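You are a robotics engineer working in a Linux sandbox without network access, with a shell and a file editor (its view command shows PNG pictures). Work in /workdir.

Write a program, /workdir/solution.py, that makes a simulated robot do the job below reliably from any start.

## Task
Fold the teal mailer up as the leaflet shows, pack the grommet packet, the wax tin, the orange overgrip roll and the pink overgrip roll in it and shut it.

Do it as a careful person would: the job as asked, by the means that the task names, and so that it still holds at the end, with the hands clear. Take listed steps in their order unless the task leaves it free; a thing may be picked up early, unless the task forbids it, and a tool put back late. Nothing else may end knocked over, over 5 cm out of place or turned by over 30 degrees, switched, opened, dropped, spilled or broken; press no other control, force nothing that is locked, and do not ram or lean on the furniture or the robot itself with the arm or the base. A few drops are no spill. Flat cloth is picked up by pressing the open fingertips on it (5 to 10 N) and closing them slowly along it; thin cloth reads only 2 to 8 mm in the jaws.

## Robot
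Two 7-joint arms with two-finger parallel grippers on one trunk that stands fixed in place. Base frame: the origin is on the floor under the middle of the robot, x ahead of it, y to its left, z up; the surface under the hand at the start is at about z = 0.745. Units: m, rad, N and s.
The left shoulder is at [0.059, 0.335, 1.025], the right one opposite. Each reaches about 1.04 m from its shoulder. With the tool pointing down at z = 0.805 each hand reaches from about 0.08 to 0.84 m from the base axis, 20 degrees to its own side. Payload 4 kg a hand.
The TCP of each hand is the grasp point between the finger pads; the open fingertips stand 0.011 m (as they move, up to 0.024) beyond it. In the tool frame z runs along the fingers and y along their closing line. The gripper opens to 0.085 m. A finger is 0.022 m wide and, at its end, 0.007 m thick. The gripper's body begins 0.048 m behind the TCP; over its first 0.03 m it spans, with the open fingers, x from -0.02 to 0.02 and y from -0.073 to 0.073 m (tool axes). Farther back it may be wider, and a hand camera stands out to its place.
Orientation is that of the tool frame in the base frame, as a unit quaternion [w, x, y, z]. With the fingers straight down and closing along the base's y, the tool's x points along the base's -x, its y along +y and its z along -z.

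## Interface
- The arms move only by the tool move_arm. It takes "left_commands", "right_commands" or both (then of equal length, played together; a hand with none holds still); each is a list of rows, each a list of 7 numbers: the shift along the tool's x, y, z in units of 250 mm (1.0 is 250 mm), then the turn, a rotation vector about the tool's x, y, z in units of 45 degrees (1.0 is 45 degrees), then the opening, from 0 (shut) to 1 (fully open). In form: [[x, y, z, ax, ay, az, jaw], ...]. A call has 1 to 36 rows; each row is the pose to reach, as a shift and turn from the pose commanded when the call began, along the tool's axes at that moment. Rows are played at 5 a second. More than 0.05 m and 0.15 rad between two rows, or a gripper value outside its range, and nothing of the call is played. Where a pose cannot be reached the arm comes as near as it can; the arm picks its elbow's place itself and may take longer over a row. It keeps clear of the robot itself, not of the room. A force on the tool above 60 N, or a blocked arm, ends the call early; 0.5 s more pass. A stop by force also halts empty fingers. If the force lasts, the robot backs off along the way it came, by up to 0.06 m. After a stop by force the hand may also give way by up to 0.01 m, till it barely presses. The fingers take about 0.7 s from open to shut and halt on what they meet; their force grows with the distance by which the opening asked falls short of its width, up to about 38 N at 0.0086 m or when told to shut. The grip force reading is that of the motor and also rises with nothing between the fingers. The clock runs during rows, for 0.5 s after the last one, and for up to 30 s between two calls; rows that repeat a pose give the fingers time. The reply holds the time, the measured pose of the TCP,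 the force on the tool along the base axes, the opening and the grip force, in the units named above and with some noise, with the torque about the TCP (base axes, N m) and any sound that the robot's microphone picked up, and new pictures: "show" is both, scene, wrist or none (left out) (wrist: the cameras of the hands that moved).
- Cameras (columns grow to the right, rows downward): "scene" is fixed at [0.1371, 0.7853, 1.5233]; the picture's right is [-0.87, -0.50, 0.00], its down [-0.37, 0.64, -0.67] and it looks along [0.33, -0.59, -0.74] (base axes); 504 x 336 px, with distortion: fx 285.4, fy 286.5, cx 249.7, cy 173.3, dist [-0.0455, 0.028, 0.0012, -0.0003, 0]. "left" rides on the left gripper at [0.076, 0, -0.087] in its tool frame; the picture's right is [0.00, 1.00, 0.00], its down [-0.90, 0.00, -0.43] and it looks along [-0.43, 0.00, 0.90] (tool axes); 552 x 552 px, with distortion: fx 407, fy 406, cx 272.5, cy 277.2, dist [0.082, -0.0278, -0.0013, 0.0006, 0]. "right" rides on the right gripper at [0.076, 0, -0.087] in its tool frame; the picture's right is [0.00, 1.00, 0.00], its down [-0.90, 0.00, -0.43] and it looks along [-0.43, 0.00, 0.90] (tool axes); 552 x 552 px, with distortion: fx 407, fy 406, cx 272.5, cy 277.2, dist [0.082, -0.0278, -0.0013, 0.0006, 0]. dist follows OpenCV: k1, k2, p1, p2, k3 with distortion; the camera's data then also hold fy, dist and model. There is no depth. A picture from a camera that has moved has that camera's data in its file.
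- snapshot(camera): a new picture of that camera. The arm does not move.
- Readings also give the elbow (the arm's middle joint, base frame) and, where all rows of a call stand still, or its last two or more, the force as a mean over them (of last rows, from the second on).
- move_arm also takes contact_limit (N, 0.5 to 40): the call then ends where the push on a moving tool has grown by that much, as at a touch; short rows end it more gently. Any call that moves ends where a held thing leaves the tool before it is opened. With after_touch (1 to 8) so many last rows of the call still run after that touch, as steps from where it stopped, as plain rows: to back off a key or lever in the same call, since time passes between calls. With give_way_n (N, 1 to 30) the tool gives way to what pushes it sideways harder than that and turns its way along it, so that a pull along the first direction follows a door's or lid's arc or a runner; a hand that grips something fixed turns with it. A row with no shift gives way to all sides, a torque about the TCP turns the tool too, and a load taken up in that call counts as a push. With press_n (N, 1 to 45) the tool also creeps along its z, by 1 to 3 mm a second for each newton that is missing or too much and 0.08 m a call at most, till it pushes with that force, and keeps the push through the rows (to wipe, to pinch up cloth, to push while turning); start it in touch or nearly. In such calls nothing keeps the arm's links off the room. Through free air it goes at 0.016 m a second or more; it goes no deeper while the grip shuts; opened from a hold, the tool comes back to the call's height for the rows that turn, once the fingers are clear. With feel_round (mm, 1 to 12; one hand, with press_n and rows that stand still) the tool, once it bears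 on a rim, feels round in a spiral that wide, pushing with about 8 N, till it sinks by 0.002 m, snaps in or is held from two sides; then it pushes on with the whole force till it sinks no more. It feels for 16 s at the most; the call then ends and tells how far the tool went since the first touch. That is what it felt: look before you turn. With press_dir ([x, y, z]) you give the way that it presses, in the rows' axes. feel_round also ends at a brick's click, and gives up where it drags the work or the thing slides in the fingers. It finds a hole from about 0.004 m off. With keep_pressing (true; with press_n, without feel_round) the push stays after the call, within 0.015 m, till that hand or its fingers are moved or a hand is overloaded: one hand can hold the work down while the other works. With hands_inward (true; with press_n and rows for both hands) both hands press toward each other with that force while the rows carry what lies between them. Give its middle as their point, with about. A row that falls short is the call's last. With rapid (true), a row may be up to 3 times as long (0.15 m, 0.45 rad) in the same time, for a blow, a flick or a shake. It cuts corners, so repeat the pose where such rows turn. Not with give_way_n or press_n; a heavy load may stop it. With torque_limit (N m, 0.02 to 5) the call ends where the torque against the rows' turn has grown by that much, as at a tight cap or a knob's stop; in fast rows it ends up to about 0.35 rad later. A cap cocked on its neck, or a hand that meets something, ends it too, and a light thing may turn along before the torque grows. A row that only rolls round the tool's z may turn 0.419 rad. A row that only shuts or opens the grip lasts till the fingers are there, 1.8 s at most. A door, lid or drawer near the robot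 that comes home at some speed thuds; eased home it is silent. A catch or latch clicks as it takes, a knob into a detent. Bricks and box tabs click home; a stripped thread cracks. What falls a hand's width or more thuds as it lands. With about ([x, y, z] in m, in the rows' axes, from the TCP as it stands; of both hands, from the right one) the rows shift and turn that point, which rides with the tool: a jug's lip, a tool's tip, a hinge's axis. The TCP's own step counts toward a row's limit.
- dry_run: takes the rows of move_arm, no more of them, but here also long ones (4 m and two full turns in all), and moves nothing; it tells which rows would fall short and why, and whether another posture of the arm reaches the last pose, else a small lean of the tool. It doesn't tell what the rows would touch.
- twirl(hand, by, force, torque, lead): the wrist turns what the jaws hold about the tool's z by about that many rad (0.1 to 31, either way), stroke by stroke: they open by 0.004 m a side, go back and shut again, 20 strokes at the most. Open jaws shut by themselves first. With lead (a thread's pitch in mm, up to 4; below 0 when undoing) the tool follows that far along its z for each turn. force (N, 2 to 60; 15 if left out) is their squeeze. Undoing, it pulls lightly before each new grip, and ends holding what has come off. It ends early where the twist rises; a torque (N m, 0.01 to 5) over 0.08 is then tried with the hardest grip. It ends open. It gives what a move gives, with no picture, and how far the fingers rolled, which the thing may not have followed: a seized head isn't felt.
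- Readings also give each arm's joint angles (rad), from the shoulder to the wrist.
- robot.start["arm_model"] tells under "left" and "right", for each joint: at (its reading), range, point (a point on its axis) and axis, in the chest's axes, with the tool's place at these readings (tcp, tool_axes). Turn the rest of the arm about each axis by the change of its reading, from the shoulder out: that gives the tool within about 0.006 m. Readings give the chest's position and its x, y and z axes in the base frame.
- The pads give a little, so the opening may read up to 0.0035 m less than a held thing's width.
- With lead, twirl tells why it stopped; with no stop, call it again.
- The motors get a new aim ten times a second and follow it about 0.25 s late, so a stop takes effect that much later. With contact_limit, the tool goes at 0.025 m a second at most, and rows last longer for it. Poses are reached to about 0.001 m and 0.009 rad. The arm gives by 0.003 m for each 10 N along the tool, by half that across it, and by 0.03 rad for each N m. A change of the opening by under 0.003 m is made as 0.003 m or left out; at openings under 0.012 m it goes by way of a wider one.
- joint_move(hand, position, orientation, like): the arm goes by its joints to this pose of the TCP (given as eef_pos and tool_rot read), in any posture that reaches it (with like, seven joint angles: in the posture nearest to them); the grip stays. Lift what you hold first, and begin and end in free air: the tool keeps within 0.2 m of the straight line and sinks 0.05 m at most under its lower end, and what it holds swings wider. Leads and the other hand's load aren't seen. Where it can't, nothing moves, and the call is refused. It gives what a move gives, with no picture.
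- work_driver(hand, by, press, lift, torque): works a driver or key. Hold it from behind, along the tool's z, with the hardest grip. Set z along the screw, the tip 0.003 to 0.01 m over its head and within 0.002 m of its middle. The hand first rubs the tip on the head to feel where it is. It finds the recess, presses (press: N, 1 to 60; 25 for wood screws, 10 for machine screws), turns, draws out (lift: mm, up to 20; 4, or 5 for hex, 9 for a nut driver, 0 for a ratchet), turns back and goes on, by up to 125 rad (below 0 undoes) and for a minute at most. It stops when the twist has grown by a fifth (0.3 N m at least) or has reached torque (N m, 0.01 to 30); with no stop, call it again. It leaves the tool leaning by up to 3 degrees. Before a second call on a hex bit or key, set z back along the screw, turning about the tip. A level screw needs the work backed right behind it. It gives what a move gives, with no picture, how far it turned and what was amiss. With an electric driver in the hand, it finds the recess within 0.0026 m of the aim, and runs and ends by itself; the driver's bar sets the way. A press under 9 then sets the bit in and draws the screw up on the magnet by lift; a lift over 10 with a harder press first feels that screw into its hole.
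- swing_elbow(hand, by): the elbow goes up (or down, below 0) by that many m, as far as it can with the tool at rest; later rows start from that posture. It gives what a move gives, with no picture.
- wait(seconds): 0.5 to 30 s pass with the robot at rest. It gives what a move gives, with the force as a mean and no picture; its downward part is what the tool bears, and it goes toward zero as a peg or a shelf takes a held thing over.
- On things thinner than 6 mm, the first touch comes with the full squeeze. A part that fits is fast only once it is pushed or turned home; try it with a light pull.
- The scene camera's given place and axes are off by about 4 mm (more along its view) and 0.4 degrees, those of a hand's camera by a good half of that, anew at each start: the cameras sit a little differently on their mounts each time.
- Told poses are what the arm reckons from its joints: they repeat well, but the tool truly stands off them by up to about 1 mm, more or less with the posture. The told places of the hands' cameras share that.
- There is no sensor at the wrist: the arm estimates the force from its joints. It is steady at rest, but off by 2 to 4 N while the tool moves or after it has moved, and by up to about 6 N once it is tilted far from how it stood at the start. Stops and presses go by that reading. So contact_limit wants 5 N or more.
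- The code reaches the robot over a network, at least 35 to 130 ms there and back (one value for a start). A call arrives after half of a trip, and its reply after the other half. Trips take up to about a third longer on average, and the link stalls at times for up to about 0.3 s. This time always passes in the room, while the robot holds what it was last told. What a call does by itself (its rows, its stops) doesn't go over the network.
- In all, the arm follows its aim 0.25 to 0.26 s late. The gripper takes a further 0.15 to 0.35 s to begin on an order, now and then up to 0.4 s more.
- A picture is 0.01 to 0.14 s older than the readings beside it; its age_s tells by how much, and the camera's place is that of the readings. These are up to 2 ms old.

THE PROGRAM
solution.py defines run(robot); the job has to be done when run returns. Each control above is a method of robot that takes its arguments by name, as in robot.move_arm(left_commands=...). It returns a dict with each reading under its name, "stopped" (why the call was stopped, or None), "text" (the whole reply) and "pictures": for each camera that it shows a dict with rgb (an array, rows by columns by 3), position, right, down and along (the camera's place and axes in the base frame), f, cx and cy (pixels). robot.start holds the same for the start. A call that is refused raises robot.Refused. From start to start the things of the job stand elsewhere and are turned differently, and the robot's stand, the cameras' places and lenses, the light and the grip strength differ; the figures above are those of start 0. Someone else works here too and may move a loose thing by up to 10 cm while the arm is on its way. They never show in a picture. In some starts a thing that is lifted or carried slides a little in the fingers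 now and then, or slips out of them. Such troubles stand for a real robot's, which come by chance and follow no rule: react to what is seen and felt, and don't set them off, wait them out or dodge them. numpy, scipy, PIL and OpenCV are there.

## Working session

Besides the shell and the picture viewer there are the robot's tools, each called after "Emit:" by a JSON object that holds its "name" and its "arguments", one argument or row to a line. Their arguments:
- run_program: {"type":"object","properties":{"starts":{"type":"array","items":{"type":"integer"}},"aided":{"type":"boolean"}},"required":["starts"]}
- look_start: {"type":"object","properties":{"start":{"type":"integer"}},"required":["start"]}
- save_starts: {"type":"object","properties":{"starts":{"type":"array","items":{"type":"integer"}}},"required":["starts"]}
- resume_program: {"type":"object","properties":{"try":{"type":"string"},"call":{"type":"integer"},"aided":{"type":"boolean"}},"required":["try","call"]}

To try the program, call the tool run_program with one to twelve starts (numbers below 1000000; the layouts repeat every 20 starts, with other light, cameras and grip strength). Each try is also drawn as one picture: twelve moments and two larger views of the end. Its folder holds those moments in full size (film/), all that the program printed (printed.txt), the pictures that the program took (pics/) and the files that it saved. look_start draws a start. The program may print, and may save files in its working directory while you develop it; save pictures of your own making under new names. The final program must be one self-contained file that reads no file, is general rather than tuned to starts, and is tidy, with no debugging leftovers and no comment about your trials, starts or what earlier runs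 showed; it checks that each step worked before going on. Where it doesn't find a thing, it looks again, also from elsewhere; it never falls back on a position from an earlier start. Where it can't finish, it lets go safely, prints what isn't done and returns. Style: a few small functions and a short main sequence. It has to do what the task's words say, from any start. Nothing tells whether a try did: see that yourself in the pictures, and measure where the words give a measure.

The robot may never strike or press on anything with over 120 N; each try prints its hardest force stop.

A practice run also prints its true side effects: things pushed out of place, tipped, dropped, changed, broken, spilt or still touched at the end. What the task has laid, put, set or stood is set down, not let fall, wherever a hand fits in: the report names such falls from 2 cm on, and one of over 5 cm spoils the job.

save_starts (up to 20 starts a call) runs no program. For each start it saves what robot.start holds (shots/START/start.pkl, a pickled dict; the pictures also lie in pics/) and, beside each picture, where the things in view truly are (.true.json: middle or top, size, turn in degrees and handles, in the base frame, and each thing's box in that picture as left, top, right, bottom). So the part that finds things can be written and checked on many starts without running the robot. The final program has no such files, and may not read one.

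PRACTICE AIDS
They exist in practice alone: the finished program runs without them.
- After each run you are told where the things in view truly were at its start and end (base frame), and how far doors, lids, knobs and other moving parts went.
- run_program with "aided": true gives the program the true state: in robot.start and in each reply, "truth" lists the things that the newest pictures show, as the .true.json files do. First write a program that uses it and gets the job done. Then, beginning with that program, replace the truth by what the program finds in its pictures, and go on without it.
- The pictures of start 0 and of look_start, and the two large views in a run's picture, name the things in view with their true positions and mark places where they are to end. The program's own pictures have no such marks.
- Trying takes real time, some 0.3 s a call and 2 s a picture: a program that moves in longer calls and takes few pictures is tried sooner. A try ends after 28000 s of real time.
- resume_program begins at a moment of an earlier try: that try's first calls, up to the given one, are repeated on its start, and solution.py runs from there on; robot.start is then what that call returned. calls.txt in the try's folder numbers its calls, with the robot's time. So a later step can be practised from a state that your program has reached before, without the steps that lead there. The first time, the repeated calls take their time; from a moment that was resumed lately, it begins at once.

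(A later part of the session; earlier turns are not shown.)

```bash
cd /workdir && cat src/6_pack.py src/7_close.py src/8_main.py
```

```text
# ---------------------------------------------------------------- packing

SLOTS = dict(zip(THINGS, [(-32, -19), (32, 27), (32, -27), (-32, 38)]))
LOOKOUTS = [(400, -180), (400, 20), (560, -200), (300, -300), (560, 0), (280, 0), (480, -400)]
OVER_MAILER = viewing([0, -25, 20], 400, DOWN).opened(60)
WATCHING = viewing([0, 20, 50], 430, tilt(-40, -12, X - 0.6 * Y))
RIGHT_SHOULDER = np.array([59, -335, 1025 - TABLE])


def sight(rig, thing, pose, near=None):
    """Where the right hand's camera sees the thing from that pose, or None."""
    picture, = pictures_from(rig, {RIGHT: pose})
    spot = locate(thing, picture, rig.state, near and rig.to_room(near).tip)
    return spot and rig.to_mailer(spot)


def find(rig, thing):
    """Looks for the thing from above, at one part of the table after another."""
    targets = [rig.to_mailer(Pose([x, y, 20], about(Z, -90) * DOWN)) for x, y in LOOKOUTS]
    poses = [viewing(target.tip, 400, target.turn).opened(60) for target in targets]
    for pose in poses[:2] + [OVER_MAILER] + poses[2:]:
        if spot := sight(rig, thing, pose):
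            return spot
    raise Setback(f"the {thing.name} is not to be seen")


def inside(spot):
    return np.all(np.abs(spot.tip[:2]) < [93, 65])


def in_tray(x, y, gap=0):
    """A grip on the mailer's floor, leaning so that the hand clears both the front wall and the lid."""
    return Pose([x, y, 13], tilt(0, -np.interp(y, [-43, -27, 38], [0, 3, 17])), gap)


def grips(rig, thing, spot):
    """The grips with which the right hand can take the thing where it stands, the handiest first."""
    gap, yaw = thing.width + 22, np.degrees(spot.turn.as_rotvec()[2])
    if inside(spot):
        fits = abs(spot.tip[0]) < 42 and (thing is not PACKET or abs(sin(yaw)) < 0.4)
        return [in_tray(*spot.tip[:2], gap - 10)] if fits else []
    turns = [(yaw + 165) % 180 - 165] if thing is PACKET else [-10, -55, -100, -145]
    poses = [Pose(spot.tip + 10 * Z, about(Z, turn) * in_tray(*SLOTS[thing.name]).turn, gap) for turn in turns]
    return [pose for pose in poses if 250 < np.linalg.norm(rig.to_room(pose.backed(334)).tip - RIGHT_SHOULDER) < 730]


def holds_thing(rig, thing):
    return thing.width - 10 < rig.measured(RIGHT).gap < thing.width + 4


def pick_up(rig, thing, spot):
    """Takes the thing, after a close look has shown that it is still there. Each new attempt comes from another side."""
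    attempt, rig.attempts[thing.name] = rig.attempts[thing.name], rig.attempts[thing.name] + 1
    for _ in range(4):
        if not (choice := grips(rig, thing, spot)):
            raise Setback(f"the {thing.name} is out of reach")
        grip = choice[attempt % len(choice)]
        last, spot = spot, sight(rig, thing, grip.backed(90), spot)
        if not spot:
            raise Setback(f"the {thing.name} is no longer where it was")
        if np.linalg.norm(spot.tip - last.tip) < 12:
            break
    choice = grips(rig, thing, spot) or [grip]
    grip = min(choice, key=lambda pose: (pose.turn.inv() * grip.turn).magnitude())
    rig.go(RIGHT, grip.backed(60), grip.backed(28))
    rig.go(RIGHT, grip, step=5, contact_limit=10)
    if rig.measured(RIGHT).tip[2] > grip.tip[2] + 4:
        raise Setback(f"something is in the way at the {thing.name}")
    rig.go(RIGHT, *[grip.opened(thing.width - 12)] * 2)
    if not holds_thing(rig, thing):
        raise Setback(f"the fingers missed the {thing.name}")


def follow_mailer(rig):
    """Takes note of the mailer's place if it has been moved."""
    pictures = [rig.picture("left")]
    found = fit(search(rig.state, pictures), pictures, PLACE)
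    if agreement(found, pictures) > max(0.6, agreement(rig.state, pictures) + 0.25):
        rig.state = found


def set_down(rig, thing, pose):
    """Lowers the thing till it stands, and lets go."""
    rig.go(RIGHT, pose.moved(z=-3), step=4, contact_limit=7)
    opened = rig.aimed(RIGHT).opened(thing.width + 7)
    rig.go(RIGHT, opened, opened)
    rig.go(RIGHT, opened.moved(z=30), Pose([*opened.tip[:2], 110], opened.turn, opened.gap), step=15)


def put_in(rig, thing):
    """Carries the thing to its slot, no higher than it must, and sets it down there."""
    held, slot = rig.aimed(RIGHT), in_tray(*SLOTS[thing.name], thing.width - 12)
    beside = Pose([175, slot.tip[1], 52], slot.turn, slot.gap)
    try:
        if inside(held):
            rig.go(RIGHT, held.moved(z=33), step=10)
        else:
            before = [Pose([side, -135, 52], held.turn, held.gap) for side in (held.tip[0], 175)] if held.tip[0] < 140 else []
            rig.go(RIGHT, Pose([*held.tip[:2], 52], held.turn, held.gap), *before, beside, step=18)
            follow_mailer(rig)
            rig.go(RIGHT, beside, beside.moved(-30, 0, 38), slot.moved(z=77), step=18)
        rig.go(RIGHT, slot.moved(z=33), step=15)
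    except Setback:
        if holds_thing(rig, thing):
            here = rig.aimed(RIGHT)
            set_down(rig, thing, Pose([*here.tip[:2], 10], here.turn, slot.gap))
        raise
    set_down(rig, thing, slot)


def pack(rig, name):
    """Puts one thing in its slot in the mailer and sees that it is there."""
    thing = THINGS[name]
    travel(rig, {LEFT: [WATCHING]})
    spot = find(rig, thing)
    for _ in range(3):
        if inside(spot) and not grips(rig, thing, spot):
            break
        pick_up(rig, thing, spot)
        put_in(rig, thing)
        spot = sight(rig, thing, OVER_MAILER, in_tray(*SLOTS[name]))
        if not spot or not inside(spot):
            raise Setback(f"the {name} is not in the mailer")
        if np.linalg.norm(spot.tip[:2] - SLOTS[name]) < 10:
            break
    rig.packed.add(name)


# ---------------------------------------------------------------- shutting

def wing_grip(side, lid, angle, along=87, gap=0):
    """A wing taken from above, the fingers along the lid."""
    wing = wing_panel(lid_panel(lid), side, angle)
    return Pose(wing.at(35, along), aim(-wing.across, -wing.along), gap)


def tuck_grip(lid, angle, x=62, gap=0):
    """The tuck flap taken from its right end."""
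    tuck = tuck_panel(lid_panel(lid), angle)
    return Pose(tuck.at(38, x), aim(-X, -tuck.along), gap)


def leave_wing(rig, side, lid):
    clear = wing_grip(side, lid, 89, 120, 15)
    rig.go(side, wing_grip(side, lid, 89), *[wing_grip(side, lid, 89, gap=15)] * 3)
    rig.go(side, clear, Pose(clear.moved(side * 80, 0, 20).tip, wing_grip(side, lid - 15, 89).turn, 15), step=15)


def hold_left_wall(rig):
    held = touching(np.array([-108, 40, 64.5]), Z, tilt(-15, 8, X))
    travel(rig, {LEFT: [Pose([-185, 10, 160], tilt(-15, -5, X + Y)), held.moved(-15, 0, 52), held.moved(z=17)]})
    hold(rig, LEFT, held, 30, 0)


def fold_lid(rig):
    """Folds both wings in, brings them inside the side walls with the lid, and creases the lid and the tuck flap."""
    rig.expected = {"lid": 40, "tuck": 44, "left wing": 87, "right wing": 87}
    lid, tuck = rig.state["lid"], rig.state["tuck"]
    wings = {side: rig.state[name + " wing"] for side, name in SIDE.items()}
    waiting = {side: wing_grip(side, lid, wings[side], 140, 34) for side in SIDE}
    travel(rig, {side: [Pose([side * 170, -20, 225], DOWN, 34), waiting[side].moved(side * 25, -45, 12), waiting[side]]
                 for side in SIDE})
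    check_place(rig)
    pinch(rig, {side: [wing_grip(side, lid, wings[side], gap=34)] for side in SIDE})
    rig.together({side: [wing_grip(side, *key) for key in between((lid, wings[side]), (lid, 95), steps=19)[1:]
                         + between((lid, 95), (27, 95), (42, 91), steps=7)[1:]] for side in SIDE})
    leave_wing(rig, RIGHT, 42)
    travel(rig, {RIGHT: [Pose([200, -60, 190], lean(RIGHT, 0, 50), 42), tuck_grip(42, tuck, 130, 42)]})
    pinch(rig, {RIGHT: [tuck_grip(42, tuck, gap=42)]})
    leave_wing(rig, LEFT, 42)
    hold_left_wall(rig)
    rig.go(RIGHT, *(tuck_grip(*key) for key in between((41, tuck), (72, 4), (42, 8), (44, 90), (40, 46), steps=11)[1:]))
    rig.go(RIGHT, *[tuck_grip(40, 46, gap=21)] * 3, tuck_grip(40, 46, 125, 21), step=15)
    travel(rig, {RIGHT: [Pose([190, -70, 220], lean(RIGHT, 0, 50))]})
    release(rig, LEFT)


def astride(lid, tuck, slope=None, gap=None, clear=0, on_lid=False):
    """Open fingers astride the lid's front edge, one on the tuck flap and one on the lid."""
    front, back = tuck_panel(lid_panel(lid), tuck).at(35, 0, -1.5 - clear), lid_panel(lid).at(80, 0, -1.5)
    if slope is None:
        slope, gap = np.degrees(np.arctan2(*(back - front)[:0:-1])), np.linalg.norm(back - front)
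    line, up = swing(Y, Z, slope)
    middle = back - line * gap / 2 if on_lid else front + line * gap / 2
    return Pose(middle + 3 * up, about(X, slope) * tilt(17, 0, -X), gap)


def shut_lid(rig):
    """Leads the tuck flap in behind the front wall and presses the lid down."""
    rig.expected = {"lid": 90, "tuck": 90, "left wing": 89, "right wing": 89}
    lid, tuck = min(rig.state["lid"], 44) - 1, rig.state["tuck"]
    first = astride(lid, tuck, -3, 75, clear=12)
    travel(rig, {RIGHT: [Pose([150, -70, 230], tilt(35, -5, 0.6 * Y - X), 42), first.moved(30, -10, 35)]})
    check_place(rig)
    hold_left_wall(rig)
    path = [astride(*key) for key in between((lid, tuck, -3, 75), (lid + 5, 72, 0, 70), (lid + 11, 96, 3, 60))]
    path += [astride(*key) for key in between((lid + 11, 96), (56, 111), (65, 111), (72, 109))[1:]]
    path += [astride(angle, 100, slope, gap, on_lid=True)
             for angle, slope, gap in between((72, 22, 55), (74, 18, 66), (82, 8, 70), (87, 3, 70))[1:]]
    rig.go(RIGHT, first, *path, step=6)
    pressing = touching(lid_panel(90).at(108, 10, -1.5), Z, tilt(17, -5, -X))
    rig.go(RIGHT, path[-1].moved(z=45), *[pressing.moved(z=45)] * 3, pressing.moved(z=22))
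    rig.go(RIGHT, pressing.moved(z=-8), step=3)
    rig.go(RIGHT, pressing.moved(z=15), pressing.moved(60, -20, 120), step=15)
    release(rig, LEFT)


# ---------------------------------------------------------------- the job

FOLDING_PLACE, PACKING_PLACE, SHUTTING_PLACE = (450, 315, -80), (440, 240, -82), (540, 165, -87)


def at(rig, place, *step):
    """The step if the mailer stands about at the place for it, else the drag that brings it there."""
    there = np.all(np.abs([rig.state[name] - wanted for name, wanted in zip(PLACE, place)]) < [20, 20, 7])
    return step if there else (drag, place)


def least_ear(rig, side):
    return min(rig.state[f"{SIDE[side]} {end} ear"] for end in ("back", "front"))


def back_wall(rig):
    if rig.state["back"] < 45:
        return (lift_wing,) if rig.state["left wing"] < 22 else (fold_back,)


def front_wall(rig):
    if rig.state["front"] < 50:
        return at(rig, FOLDING_PLACE, fold_front)


def ears(rig):
    for side in (RIGHT, LEFT):
        if least_ear(rig, side) < 50:
            return at(rig, FOLDING_PLACE, fold_ears, side)


def side_walls(rig):
    for side in SIDE:
        if not locked(rig.state, side):
            outer, second = rig.state[SIDE[side] + " outer"], locked(rig.state, -side)
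            if second and outer < 15 and least_ear(rig, side) < 74:
                return at(rig, FOLDING_PLACE, deepen_ears, side)
            return at(rig, FOLDING_PLACE, stand_side if outer < (35 if second else 45) else roll_side, side)


def packing(rig):
    if waiting := [name for name in THINGS if name not in rig.packed]:
        return at(rig, PACKING_PLACE, pack, min(waiting, key=lambda name: rig.attempts[name] // 2))


def shutting(rig):
    if rig.state["lid"] < 85:
        return at(rig, SHUTTING_PLACE, fold_lid if min(rig.state["lid"], rig.state["tuck"]) < 28 else shut_lid)


def carry_out(rig, stage):
    """Does the steps that the stage asks for till it asks for none, and looks after each what came of it."""
    tries = Counter()
    while step := stage(rig):
        tries[step] += 1
        if tries[step] > 5:
            raise Setback(f"the step '{step[0].__name__}' does not work")
        try:
            step[0](rig, *step[1:])
        except Setback as setback:
            print(f"Setback in '{step[0].__name__}': {setback}.")
            back_off(rig)
        look(rig)


def run(robot):
    rig, stages = Rig(robot), [back_wall, front_wall, ears, side_walls, packing, shutting]
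    try:
        survey(rig)
        while stages:
            carry_out(rig, stages[0])
            stages.pop(0)
        print("The mailer is folded, packed and shut.")
    except (Setback, robot.Refused) as setback:
        back_off(rig)
        print(f"Not done: {', '.join(stage.__name__.replace('_', ' ') for stage in stages)} ({setback}).")
```

```bash
cd /workdir && cat dev.py fake.py lg mk.sh
```

```text
# ================= dev logging
import inspect, json, time
np.set_printoptions(precision=1, suppress=True, linewidth=250)
LOG = open('log.txt', 'w'); CALLS = [0]; TRUTH = {}; RESUME = None; STOP = None; SHOW = None
SHORT = {'back':'B','front':'F','lid':'L','tuck':'K'} | {f'{n} {p}': n[0]+q for n in SIDE.values() for p, q in zip(("back ear", "front ear", "wing", "outer", "top", "inner"), ('be','fe','W','O','T','I'))}
def say(*a): print(*a, file=LOG, flush=True)
def note_truth(reply):
    t = reply.get('truth') or []
    for x in (t['things'] if isinstance(t, dict) else t):
        n = x['name']
        if n == 'teal mailer': TRUTH.update(x=1000*x['centre'][0], y=1000*x['centre'][1], yaw=x['yaw'], tilt=x['tilt'])
        elif 'now' in x and n.startswith('teal mailer'):
            n = n[12:].replace('lid wing', 'wing').replace('wall top', 'top').replace(' wall', '').replace(' flap', ''); TRUTH[n] = x['now']
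        elif n.split()[-1] in ('roll', 'tin', 'packet'): TRUTH[n.split()[0]] = [round(1000*x['centre'][0]), round(1000*x['centre'][1]), round(1000*x['centre'][2]-745), x['yaw'], x['tilt']]
def true_line(): return ' '.join('%s=%.0f' % (SHORT.get(k, k), TRUTH[k]) for k in ['x', 'y', 'yaw', 'tilt'] + HINGES if abs(TRUTH.get(k, 0)) > .6)
def where():
    f = [f for f in inspect.stack(0)[2:] if f.function not in ('play', 'together', 'go', 'travel', 'move_arm', 'reset', '<listcomp>', 'pictures_from')]
    return '%s:%d' % (f[0].function, f[0].lineno)
class Spy:
    def __init__(s, robot): s.r = robot; s.start = robot.start; s.Refused = robot.Refused; s.rig = None
    def move_arm(s, **k):
        w = where()
        if SHOW and w.split(':')[0] in SHOW: k['show'] = 'scene'
        o = s.r.move_arm(**k); CALLS[0] += 1; s.w = w; s.k = k; s.o = o
        return o
    def joint_move(s, **k):
        CALLS[0] += 1; o = s.r.joint_move(**k)
        if CALLS[0] < 3 or o['stopped']: say('#%d joint_move' % CALLS[0], k['hand'], o['time'], o[k['hand']+'_joint angles'], o['stopped'])
        return o
    def snapshot(s, **k):
        CALLS[0] += 1; o = s.r.snapshot(**k); note_truth(o); return o
    def __getattr__(s, n): return getattr(s.r, n)
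_play = Rig.play
def play(self, rows, **options):
    try: _play(self, rows, **options)
    finally:
        s = self.robot; o = self.reply; out = []
        for h in SIDE:
            if h in rows or h in self.holds:
                m = self.measured(h); a = self.to_mailer(rows[h][-1]) if h in rows else self.aimed(h); q = o[SIDE[h]+'_joint angles']
                out.append('%s%s' % (SIDE[h][0].upper(), '%s d%s g%.0f' % (m.tip.round().astype(int), m.tip-a.tip, m.gap) if h in rows else 'hold') + ' F%s' % about(Z, -self.state['yaw']).apply(o[SIDE[h]+'_ft_force']).round().astype(int) + (' q%s' % q if abs(q[6]) > 2.95 or abs(q[5]) > 1.95 or not .15 < q[3] < 2.45 else ''))
        extra = [l[:260] for l in o['text'].split('\n') if not l.startswith(('left_', 'right_', 'chest', 'time', 'left joints', 'right joints', 'truth', 'stops so far'))]
        if s.k.get('show'): note_truth(o); extra.append('TRUE ' + true_line())
        say('#%d' % CALLS[0], s.w, *out, *extra)
Rig.play = play
def report(name, f):
    def g(rig, *a):
        if name == 'survey' and RESUME: rig.state = RESUME; return look(rig)
        t = time.process_time(); before = dict(rig.state); ex = dict(rig.expected)
        try: return f(rig, *a)
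        finally:
            st = rig.state; d = ' '.join('%s%+.1f' % (SHORT.get(k, k), st[k]-TRUTH[k]) for k in ['x', 'y', 'yaw'] + HINGES if k in TRUTH and (k in PLACE or abs(st[k]-TRUTH[k]) > 2.5))
            say('==%s #%d t=%.0f cpu=%.1f' % (name, CALLS[0], rig.reply['time'], time.process_time()-t), 'TRUE', true_line(), '| ERR' if TRUTH else '', d if TRUTH else ' '.join('%s=%.0f' % (SHORT.get(k, k), st[k]) for k in ['x', 'y', 'yaw'] + HINGES if abs(st[k]) > 1))
            say('   joints', *[rig.reply[n+'_'+k] for n in SIDE.values() for k in ('joint angles', 'elbow')])
            open('states.txt', 'a').write(json.dumps(dict(call=CALLS[0], name=name, before=before, expected=ex, state=st, truth=TRUTH)) + '\n')
            if STOP and STOP(rig): raise Setback('dev stop')
    return g
look = report('look', look); survey = report('survey', survey)
_run = run
def run(robot): _run(Spy(robot))
import sys,pickle,inspect,numpy as np
import solution as S
from solution import *
import col
from kin import ARM
np.set_printoptions(precision=2,suppress=True,linewidth=200)
STEPN={'survey','unwind','look','lift_wing','fold_back','drag','fold_front','fold_ears','stand_side','roll_side','deepen_ears','fold_lid','shut_lid','pick_up','put_in','find','pack'}
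class Fake:
    Refused=KeyError
    def __init__(s,i,collide):
        s.start=pickle.load(open(f'shots/{i}/start.pkl','rb')); s.r=dict(s.start,text='',stopped=None); s.collide=collide
        s.q={h:np.array(s.start[h+'_joint angles']) for h in ARM}; s.cmd={h:(np.array(s.start[h+'_eef_pos']),Rotation.from_quat(np.roll(s.start[h+'_tool_rot'],-1)),1.) for h in ARM}
        s.rec={}; s.calls=0; s.rows=0
    def name(s):
        st=inspect.stack(0); n=[f for f in st if f.function in STEPN][0]; side=n.frame.f_locals.get('side','')
        return n.function+str(getattr(n.frame.f_locals.get('thing'),'name',''))[:4]+(str(side) if n.function not in('fold_lid',) else '')+(str(n.frame.f_locals.get('place','')) if n.function=='drag' else ''),any(f.function=='travel' for f in st),n.lineno
    def note(s,k,key,v,line):
        d=s.rec.setdefault(k,{})
        if key not in d or v<d[key][0]: d[key]=(v,line)
    def move_arm(s,left_commands=None,right_commands=None,**k):
        C={h:c for h,c in(('left',left_commands),('right',right_commands)) if c}; nm,free,line=s.name(); base=dict(s.cmd); s.calls+=1
        for i in range(len(next(iter(C.values())))):
            s.rows+=1
            for h,c in C.items():
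                p0,R0,_=base[h]; r=np.array(c[i]); p=p0+R0.apply(r[:3]*.25); R=R0*Rotation.from_rotvec(r[3:6]*np.pi/4)
                assert np.linalg.norm(p-s.cmd[h][0])<0.05 and (s.cmd[h][1].inv()*R).magnitude()<0.15,(nm,line)
                s.cmd[h]=(p,R,r[6]); a=ARM[h]; s.q[h],e,an=a.ik(s.q[h],p,R.as_matrix())
                s.note(nm,h[0]+'err',-1000*(e+.3*an),line); m=np.minimum(s.q[h]-a.lim[:,0],a.lim[:,1]-s.q[h])
                for j in(3,5,6): s.note(nm,h[0]+'j%d'%(j+1),m[j],line)
                P=a.fk(s.q[h])[2]; s.note(nm,'maxy',-P[:,1].max(),line)
            if s.collide and (i%2==0 or i==len(c)-1):
                H={}
                for h,hand in(('left',LEFT),('right',RIGHT)):
                    p,R,j=s.cmd[h]; q=s.rig.to_mailer(Pose(1000*p-TABLE*Z,R,85*j).backed(-finger_reach(85*j))); H[h]=col.hand(q.tip,q.turn,round(j*10)/10)
                if np.linalg.norm(s.cmd['left'][0]-s.cmd['right'][0])<.35: s.note(nm,'hands',col.between(H['left'],H['right'])[0],line)
                if free:
                    st=s.rig.state|(s.rig.expected if s.touched==nm else {}); kw=dict(B=st['back'],F=st['front'],L=st['lid'],K=st['tuck'])
                    for n in('left','right'): kw|={n[0]+a:st[n+' '+b] for a,b in dict(be='back ear',fe='front ear',W='wing',O='outer',T='top',I='inner').items()}
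                    for h in C:
                        for g,a,b in col.gaps(H[h],col.panels(**kw),lim=8)[:1]: s.note(nm,'gap %s %s-%s'%(h[0],a,b),g,line)
        if not free: s.touched=nm if nm!=s.checked or True else None
        return s.reply()
    touched=None; checked=None
    def reply(s):
        for h in ARM:
            p,R,j=s.cmd[h]; s.r[h+'_eef_pos']=p; s.r[h+'_tool_rot']=np.roll(R.as_quat(),1); s.r[h+'_grip_width']=max(j*.085,.002); s.r[h+'_joint angles']=s.q[h]
        s.r['heard']='click click'
        return dict(s.r)
    def joint_move(s,hand,position,orientation,like):
        R=Rotation.from_quat(np.roll(orientation,-1)); s.cmd[hand]=(np.array(position),R,s.cmd[hand][2]); s.q[hand],w=ARM[hand].follow(np.array(like),np.array(position),R.as_matrix())
        s.note(s.name()[0],hand[0]+'err',-1000*w,0); s.touched=None; return s.reply()
def main(i,collide):
    f=Fake(i,collide); x,y,yaw=col.LAY[i]
    init=Rig.__init__
    def new(self,robot): init0(self,robot); robot.rig=self
    Rig.__init__=new
    S.search=lambda st,*a:st|dict(x=1000*x,y=1000*y,yaw=yaw)
    S.run(f); return f
init0=Rig.__init__
S.fit=lambda st,*a:st; S.agreement=lambda *a:1; S.check_place=lambda rig:None; Rig.picture=lambda *a:None
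Rig.push_up=lambda s,h:1.5*max(0,(s.holds[h].tip[2] if h in s.holds else -99)-s.aimed(h).tip[2])
def measured(s,h):
    p=s.aimed(h); fr=inspect.currentframe().f_back
    if fr.f_code.co_name=='lift_flap':
        L=fr.f_locals; return Pose(np.array(L['edge'])+11*L['outward'],p.turn)
    return p.opened(max(p.gap,2))
Rig.measured=measured
Rig.give=lambda s,h:9; S.follow_mailer=lambda rig:0
import json
def fake_sight(rig,thing,pose,near=None):
    pictures_from(rig,{RIGHT:pose})
    if pose is S.OVER_MAILER: return Pose([*S.SLOTS[thing.name],0],Rotation.identity())
    t=[t for c in('scene','right') for t in json.load(open(f'shots/{LAYOUT}/pics/000_{c}.true.json'))['things'] if t['name']==thing.name][0]
    return rig.to_mailer(Pose([1000*t['centre'][0],1000*t['centre'][1],9],about(Z,t['yaw'] if thing is S.PACKET else 0)))
S.sight=fake_sight
if __name__=='__main__':
    collide=sys.argv[1]=='c'; only=sys.argv[2]
    if only=='early':
        S.fold_front=lambda rig:(_ for _ in ()).throw(KeyError("early")); S.back_off=lambda rig:0
    if only in('pack','sides'):
        done=dict(back=90,front=90)|{n:90 for n in HINGES if n.split()[-1] in('ear','outer','top','inner')} if only=='pack' else dict(back=57,front=64)|{n:66 for n in HINGES if 'ear' in n}
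        def survey(rig): unwind(rig); rig.state=FLAT|done|dict(zip(PLACE,S.PACKING_PLACE if only=='pack' else S.FOLDING_PLACE)); look(rig)
        S.survey=survey; S.shutting=lambda rig:None
        if only=='sides': S.packing=lambda rig:None
    for i in map(int,sys.argv[3:]):
        LAYOUT=i; f=main(i,collide); print('layout',i,col.LAY[i],f.calls,'calls',f.rows,'rows')
        for k,d in f.rec.items():
            o=['%s %.2f@%d'%(n,v,l) for n,(v,l) in d.items() if (n.endswith('err') and v<-1) or (n[1]=='j' and v<.2) or (n=='hands' and v<45) or n.startswith('gap') or (n=='maxy' and v<-.72)]
            if o: print('  ',k,', '.join(o))
#!/bin/sh
# lg RUNDIRPREFIX [grep pattern]
for d in /workdir/runs/$1*; do echo "--- $(basename $d)"; cat $d/log.txt | sed -e 's/\([0-9]\)\. /\1 /g; s/\.\]/]/g; s/  */ /g; s/\[ /[/g; s/ \]/]/g' | grep -E -e "${2:-^==|reach|stop|leant|heard|left the}" | cut -c1-${W:-260} | tail -${N:-100}; done
cat src/*.py $1 > solution.py; python3 -m py_compile solution.py
```

```bash
cd /workdir && sed -i "s/^Rig.give=lambda s,h:9; S.follow_mailer=lambda rig:0/Rig.give=lambda s,h:9; S.follow_mailer=lambda rig:0; S.holds_thing=lambda rig,thing:True/; s/'find','pack'}/'find','pack','back_off'}/" fake.py && sh mk.sh && time python3 fake.py c pack 10 2>&1 | tail -30
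```

```text
The mailer is folded, packed and shut.
layout 10 (0.416, 0.162, -86.0) 57 calls 380 rows
   look lj7 0.02@562
   packgrom rerr -9.27@1005, rj4 0.14@1005, rj6 0.09@1005
   packwax  rerr -15.39@0, rj4 0.07@1005, rj6 0.05@1005
   pick_upwax  rj7 0.04@942
   packoran rerr -29.24@1005, rj4 0.03@1005, rj6 0.07@1005
   packpink rerr -6.77@1005, rj4 0.00@1005, rj6 0.02@1005
   pick_uppink rj4 0.06@950
   put_inpink rj4 0.08@983
real	0m2.748s
user	0m2.922s
sys	0m0.032s
```

```bash
cd /workdir && (time python3 fake.py k pack 0 1 2 3 4 5 6 7 8 9 > /tmp/a.txt 2>&1 & python3 fake.py k pack 10 11 12 13 14 15 16 17 18 19 > /tmp/b.txt 2>&1; wait); cat /tmp/a.txt /tmp/b.txt | cut -c1-200
```

```text
The mailer is folded, packed and shut.
layout 0 (0.356, 0.292, -71.0) 57 calls 381 rows
   look lj7 0.02@562
   packgrom rerr -9.14@1005, rj4 0.13@1005, rj6 0.09@1005
   packwax  rerr -40.42@1005, rj4 0.10@1005, rj6 0.03@1005
   packoran rerr -7.53@1005, rj4 0.05@1005, rj6 0.05@1005
   pick_uporan rj4 0.17@950
   put_inoran rj4 0.19@983
   packpink rerr -6.93@1005, rj4 0.00@1005, rj6 0.02@1005
   pick_uppink rj4 0.16@950
   put_inpink rj4 0.18@983
The mailer is folded, packed and shut.
layout 1 (0.409, 0.299, -81.0) 57 calls 360 rows
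   look lj7 0.02@562
   packgrom rerr -9.19@1005, rj4 0.14@1005, rj6 0.09@1005
   packwax  rerr -15.33@0, rj4 0.08@1005, rj6 0.06@1005
   packoran rerr -7.83@1005, rj4 0.06@1005, rj6 0.05@1005
   packpink rerr -6.94@1005, rj4 0.00@1005, rj6 0.02@1005
The mailer is folded, packed and shut.
layout 2 (0.363, 0.178, -99.0) 57 calls 354 rows
   look lj7 0.02@562
   packgrom rerr -9.21@1005, rj4 0.14@1005, rj6 0.09@1005
   packwax  rerr -44.75@0, rj4 0.08@1005, rj6 0.06@1005
   packoran rerr -24.86@1005, rj4 0.07@1005, rj6 0.03@1005
   packpink rerr -6.76@1005, rj4 0.00@1005, rj6 0.02@1005
The mailer is folded, packed and shut.
layout 3 (0.358, 0.216, -75.0) 57 calls 356 rows
   look lj7 0.02@562
   packgrom rerr -9.25@1005, rj4 0.14@1005, rj6 0.09@1005
   pick_upgrom rj4 0.17@950
   put_ingrom rj4 0.19@983
   packwax  rerr -29.41@1005, rj4 0.09@1005, rj6 0.03@1005
   pick_upwax  rj4 0.20@950
   packoran rerr -24.90@0, rj4 0.06@1005, rj6 0.05@1005
   packpink rerr -6.75@1005, rj4 0.00@1005, rj6 0.02@1005
The mailer is folded, packed and shut.
layout 4 (0.362, 0.25, -81.0) 57 calls 384 rows
   look lj7 0.02@562
   packgrom rerr -9.13@1005, rj4 0.13@1005, rj6 0.09@1005
   packwax  rerr -79.28@1005, rj4 0.03@1005, rj6 0.12@1005
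   pick_upwax  rj4 0.14@953
   put_inwax  rj4 0.16@983
   packoran rerr -7.52@1005, rj4 0.05@1005, rj6 0.04@1005
   pick_uporan rj4 0.05@950
   put_inoran rj4 0.08@983
   packpink rerr -6.76@1005, rj4 0.00@1005, rj6 0.02@1005
   pick_uppink rj4 0.13@950
   put_inpink rj4 0.15@983
The mailer is folded, packed and shut.
layout 5 (0.362, 0.158, -78.0) 57 calls 377 rows
   look lj7 0.02@562
   packgrom rerr -9.18@1005, rj4 0.14@1005, rj6 0.09@1005
   packwax  rerr -18.03@1005, rj4 0.07@1005, rj6 0.04@1005
   packoran rerr -10.32@0, rj4 0.05@1005, rj6 0.05@1005
   packpink rerr -6.74@1005, rj4 0.00@1005, rj6 0.02@1005
The mailer is folded, packed and shut.
layout 6 (0.414, 0.23, -68.0) 57 calls 378 rows
   look lj7 0.02@562
   packgrom rerr -9.15@1005, rj4 0.13@1005, rj6 0.09@1005
   packwax  rerr -12.90@1005, rj4 0.08@1005, rj6 0.05@1005
   packoran rerr -37.17@0, rj4 0.05@1005, rj6 0.05@1005
   packpink rerr -6.91@1005, rj4 0.00@1005, rj6 0.02@1005
   pick_uppink rj4 0.04@950
   put_inpink rj4 0.05@983
The mailer is folded, packed and shut.
layout 7 (0.459, 0.258, -84.0) 57 calls 333 rows
   look lj7 0.02@562
   packgrom rerr -9.27@1005, rj4 0.14@1005, rj6 0.09@1005
   packwax  rerr -62.73@1005, rj4 0.10@1005, rj6 0.00@1005
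   packoran rerr -38.11@0, rj4 0.05@1005, rj6 0.05@1005
   packpink rerr -6.88@1005, rj4 0.00@1005, rj6 0.02@1005
The mailer is folded, packed and shut.
layout 8 (0.361, 0.313, -85.0) 57 calls 358 rows
   look lj7 0.02@562
   packgrom rerr -9.23@1005, rj4 0.14@1005, rj6 0.09@1005
   packwax  rerr -7.85@1005, rj4 0.08@1005, rj6 0.06@1005
   pick_upwax  rj4 0.01@950
   put_inwax  rj4 0.02@983
   packoran rerr -7.51@1005, rj4 0.05@1005, rj6 0.04@1005
   packpink rerr -6.76@1005, rj4 0.00@1005, rj6 0.02@1005
   pick_uppink rj4 0.19@950
The mailer is folded, packed and shut.
layout 9 (0.361, 0.22, -90.0) 57 calls 375 rows
   look lj7 0.02@562
   packgrom rerr -9.21@1005, rj4 0.14@1005, rj6 0.09@1005
   packwax  rerr -7.89@1005, rj4 0.07@1005, rj6 0.06@1005
   pick_upwax  rj4 0.00@950
   put_inwax  rj4 0.02@983
   packoran rerr -7.53@1005, rj4 0.05@1005, rj6 0.04@1005
   packpink rerr -6.81@1005, rj4 0.00@1005, rj6 0.02@1005
   pick_uppink rj4 0.12@950
   put_inpink rj4 0.14@983
The mailer is folded, packed and shut.
layout 10 (0.416, 0.162, -86.0) 57 calls 380 rows
   look lj7 0.02@562
   packgrom rerr -9.27@1005, rj4 0.14@1005, rj6 0.09@1005
   packwax  rerr -15.39@0, rj4 0.07@1005, rj6 0.05@1005
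   pick_upwax  rj7 0.04@942
   packoran rerr -29.24@1005, rj4 0.03@1005, rj6 0.07@1005
   packpink rerr -6.77@1005, rj4 0.00@1005, rj6 0.02@1005
   pick_uppink rj4 0.06@950
   put_inpink rj4 0.08@983
The mailer is folded, packed and shut.
layout 11 (0.457, 0.202, -92.0) 57 calls 363 rows
   look lj7 0.02@562
   packgrom rerr -9.19@1005, rj4 0.14@1005, rj6 0.09@1005
   packwax  rerr -8.17@1005, rj4 0.08@1005, rj6 0.06@1005
   packoran rerr -8.12@1005, rj4 0.07@1005, rj6 0.04@1005
   packpink rerr -6.73@1005, rj4 0.00@1005, rj6 0.02@1005
The mailer is folded, packed and shut.
layout 12 (0.365, 0.259, -80.0) 57 calls 335 rows
   look lj7 0.02@562
   packgrom rerr -9.28@1005, rj4 0.14@1005, rj6 0.09@1005
   packwax  rerr -42.91@1005, rj4 0.05@1005, rj6 0.10@1005
   packoran rerr -41.30@1005, rj4 0.04@1005, rj6 0.09@1005
   packpink rerr -6.94@1005, rj4 0.00@1005, rj6 0.02@1005
The mailer is folded, packed and shut.
layout 13 (0.365, 0.25, -101.0) 57 calls 355 rows
   look lj7 0.02@562
   packgrom rerr -9.19@1005, rj4 0.14@1005, rj6 0.09@1005
   packwax  rerr -18.88@0, rj4 0.08@1005, rj6 0.06@1005
   packoran rerr -8.28@0, rj4 0.05@1005, rj6 0.05@1005
   packpink rerr -6.82@1005, rj4 0.00@1005, rj6 0.02@1005
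The mailer is folded, packed and shut.
layout 14 (0.359, 0.202, -91.0) 57 calls 358 rows
   look lj7 0.02@562
   packgrom rerr -9.26@1005, rj4 0.14@1005, rj6 0.09@1005
   packwax  rerr -22.33@1005, rj4 0.06@1005, rj6 0.08@1005
   pick_upwax  rj4 0.04@950
   put_inwax  rj4 0.06@983
   packoran rerr -7.52@1005, rj4 0.05@1005, rj6 0.04@1005
   packpink rerr -6.76@1005, rj4 0.00@1005, rj6 0.02@1005
   pick_uppink rj4 0.08@950
   put_inpink rj4 0.10@983
The mailer is folded, packed and shut.
layout 15 (0.361, 0.266, -93.0) 57 calls 343 rows
   look lj7 0.02@562
   packgrom rerr -9.28@1005, rj4 0.14@1005, rj6 0.09@1005
   packwax  rerr -36.95@1005, rj4 0.05@1005, rj6 0.09@1005
   packoran rerr -23.28@0, rj4 0.05@1005, rj6 0.05@1005
   packpink rerr -6.90@1005, rj4 0.00@1005, rj6 0.02@1005
The mailer is folded, packed and shut.
layout 16 (0.357, 0.196, -90.0) 57 calls 365 rows
   look lj7 0.02@562
   packgrom rerr -9.15@1005, rj4 0.13@1005, rj6 0.09@1005
   packwax  rerr -42.49@0, rj4 0.08@1005, rj6 0.06@1005
   packoran rerr -8.02@1005, rj4 0.07@1005, rj6 0.04@1005
   pick_uporan rj4 0.06@950
   put_inoran rj4 0.09@983
   packpink rerr -6.74@1005, rj4 0.00@1005, rj6 0.02@1005
   pick_uppink rj4 0.07@950
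   put_inpink rj4 0.09@983
The mailer is folded, packed and shut.
layout 17 (0.366, 0.119, -108.0) 57 calls 376 rows
   look lj7 0.02@562
   packgrom rerr -9.24@1005, rj4 0.14@1005, rj6 0.09@1005
   packwax  rerr -7.87@1005, rj4 0.07@1005, rj6 0.05@1005
   pick_upwax  rj7 0.08@942
   packoran rerr -37.90@1005, rj4 0.06@1005, rj6 0.01@1005
   packpink rerr -6.76@1005, rj4 0.00@1005, rj6 0.02@1005
   pick_uppink rj4 0.15@950
   put_inpink rj4 0.16@983
The mailer is folded, packed and shut.
layout 18 (0.457, 0.237, -79.0) 57 calls 361 rows
   look lj7 0.02@562
   packgrom rerr -9.23@1005, rj4 0.14@1005, rj6 0.09@1005
   packwax  rerr -32.01@1005, rj4 0.09@1005, rj6 0.02@1005
   packoran rerr -7.52@1005, rj4 0.05@1005, rj6 0.04@1005
   packpink rerr -6.88@1005, rj4 0.00@1005, rj6 0.02@1005
The mailer is folded, packed and shut.
layout 19 (0.457, 0.238, -96.0) 57 calls 354 rows
   look lj7 0.02@562
   packgrom rerr -9.19@1005, rj4 0.14@1005, rj6 0.09@1005
   packwax  rerr -24.76@1005, rj4 0.06@1005, rj6 0.08@1005
   packoran rerr -7.52@1005, rj4 0.05@1005, rj6 0.04@1005
   packpink rerr -6.80@1005, rj4 0.00@1005, rj6 0.02@1005
real	0m6.245s
user	0m6.165s
sys	0m0.072s
```

```bash
cd /workdir && sed -i 's/^OVER_MAILER = .*/OVER_MAILER = viewing([0, -15, 20], 350, tilt(15, 0)).opened(60)/; s/if 250 < np.linalg.norm(rig.to_room(pose.backed(334)).tip - RIGHT_SHOULDER) < 730\]/if 265 < np.linalg.norm(rig.to_room(pose.backed(334)).tip - RIGHT_SHOULDER) < 725]/' src/6_pack.py && sh mk.sh && (python3 fake.py k pack 0 1 2 3 4 5 6 7 8 9 > /tmp/a.txt 2>&1 & python3 fake.py k pack 10 11 12 13 14 15 16 17 18 19 > /tmp/b.txt 2>&1; wait); cat /tmp/a.txt /tmp/b.txt | grep -v -e "look lj7" -e "The mailer is" | cut -c1-200; python3 fake.py c pack 10 4 7
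```

```text
layout 0 (0.356, 0.292, -71.0) 57 calls 376 rows
   pick_uporan rj4 0.18@950
   put_inoran rj4 0.19@983
   pick_uppink rj4 0.17@950
   put_inpink rj4 0.19@983
layout 1 (0.409, 0.299, -81.0) 57 calls 355 rows
layout 2 (0.363, 0.178, -99.0) 57 calls 349 rows
layout 3 (0.358, 0.216, -75.0) 57 calls 351 rows
   pick_upgrom rj4 0.17@950
   put_ingrom rj4 0.19@983
layout 4 (0.362, 0.25, -81.0) 57 calls 385 rows
   pick_upwax  rj4 0.17@950
   put_inwax  rj4 0.18@983
   pick_uporan rj4 0.08@950
   put_inoran rj4 0.10@983
   pick_uppink rj4 0.14@950
   put_inpink rj4 0.15@983
layout 5 (0.362, 0.158, -78.0) 57 calls 372 rows
layout 6 (0.414, 0.23, -68.0) 57 calls 375 rows
layout 7 (0.459, 0.258, -84.0) 57 calls 328 rows
layout 8 (0.361, 0.313, -85.0) 57 calls 355 rows
   pick_upwax  rj4 0.19@950
   pick_uppink rj4 0.20@950
layout 9 (0.361, 0.22, -90.0) 57 calls 375 rows
   pick_uppink rj4 0.12@950
   put_inpink rj4 0.14@983
layout 10 (0.416, 0.162, -86.0) 57 calls 380 rows
layout 11 (0.457, 0.202, -92.0) 57 calls 358 rows
layout 12 (0.365, 0.259, -80.0) 57 calls 330 rows
layout 13 (0.365, 0.25, -101.0) 57 calls 350 rows
layout 14 (0.359, 0.202, -91.0) 57 calls 355 rows
   pick_uppink rj4 0.08@950
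   put_inpink rj4 0.10@983
layout 15 (0.361, 0.266, -93.0) 57 calls 338 rows
layout 16 (0.357, 0.196, -90.0) 57 calls 362 rows
   pick_uporan rj4 0.08@950
   put_inoran rj4 0.10@983
layout 17 (0.366, 0.119, -108.0) 57 calls 371 rows
   pick_uppink rj4 0.15@950
   put_inpink rj4 0.16@983
layout 18 (0.457, 0.237, -79.0) 57 calls 356 rows
layout 19 (0.457, 0.238, -96.0) 57 calls 349 rows
The mailer is folded, packed and shut.
layout 10 (0.416, 0.162, -86.0) 57 calls 380 rows
   look lj7 0.02@562
The mailer is folded, packed and shut.
layout 4 (0.362, 0.25, -81.0) 57 calls 385 rows
   look lj7 0.02@562
   pick_upwax  rj4 0.17@950
   put_inwax  rj4 0.18@983
   pick_uporan rj4 0.08@950
   put_inoran rj4 0.10@983
   pick_uppink rj4 0.14@950
   put_inpink rj4 0.15@983
The mailer is folded, packed and shut.
layout 7 (0.459, 0.258, -84.0) 57 calls 328 rows
   look lj7 0.02@562
```

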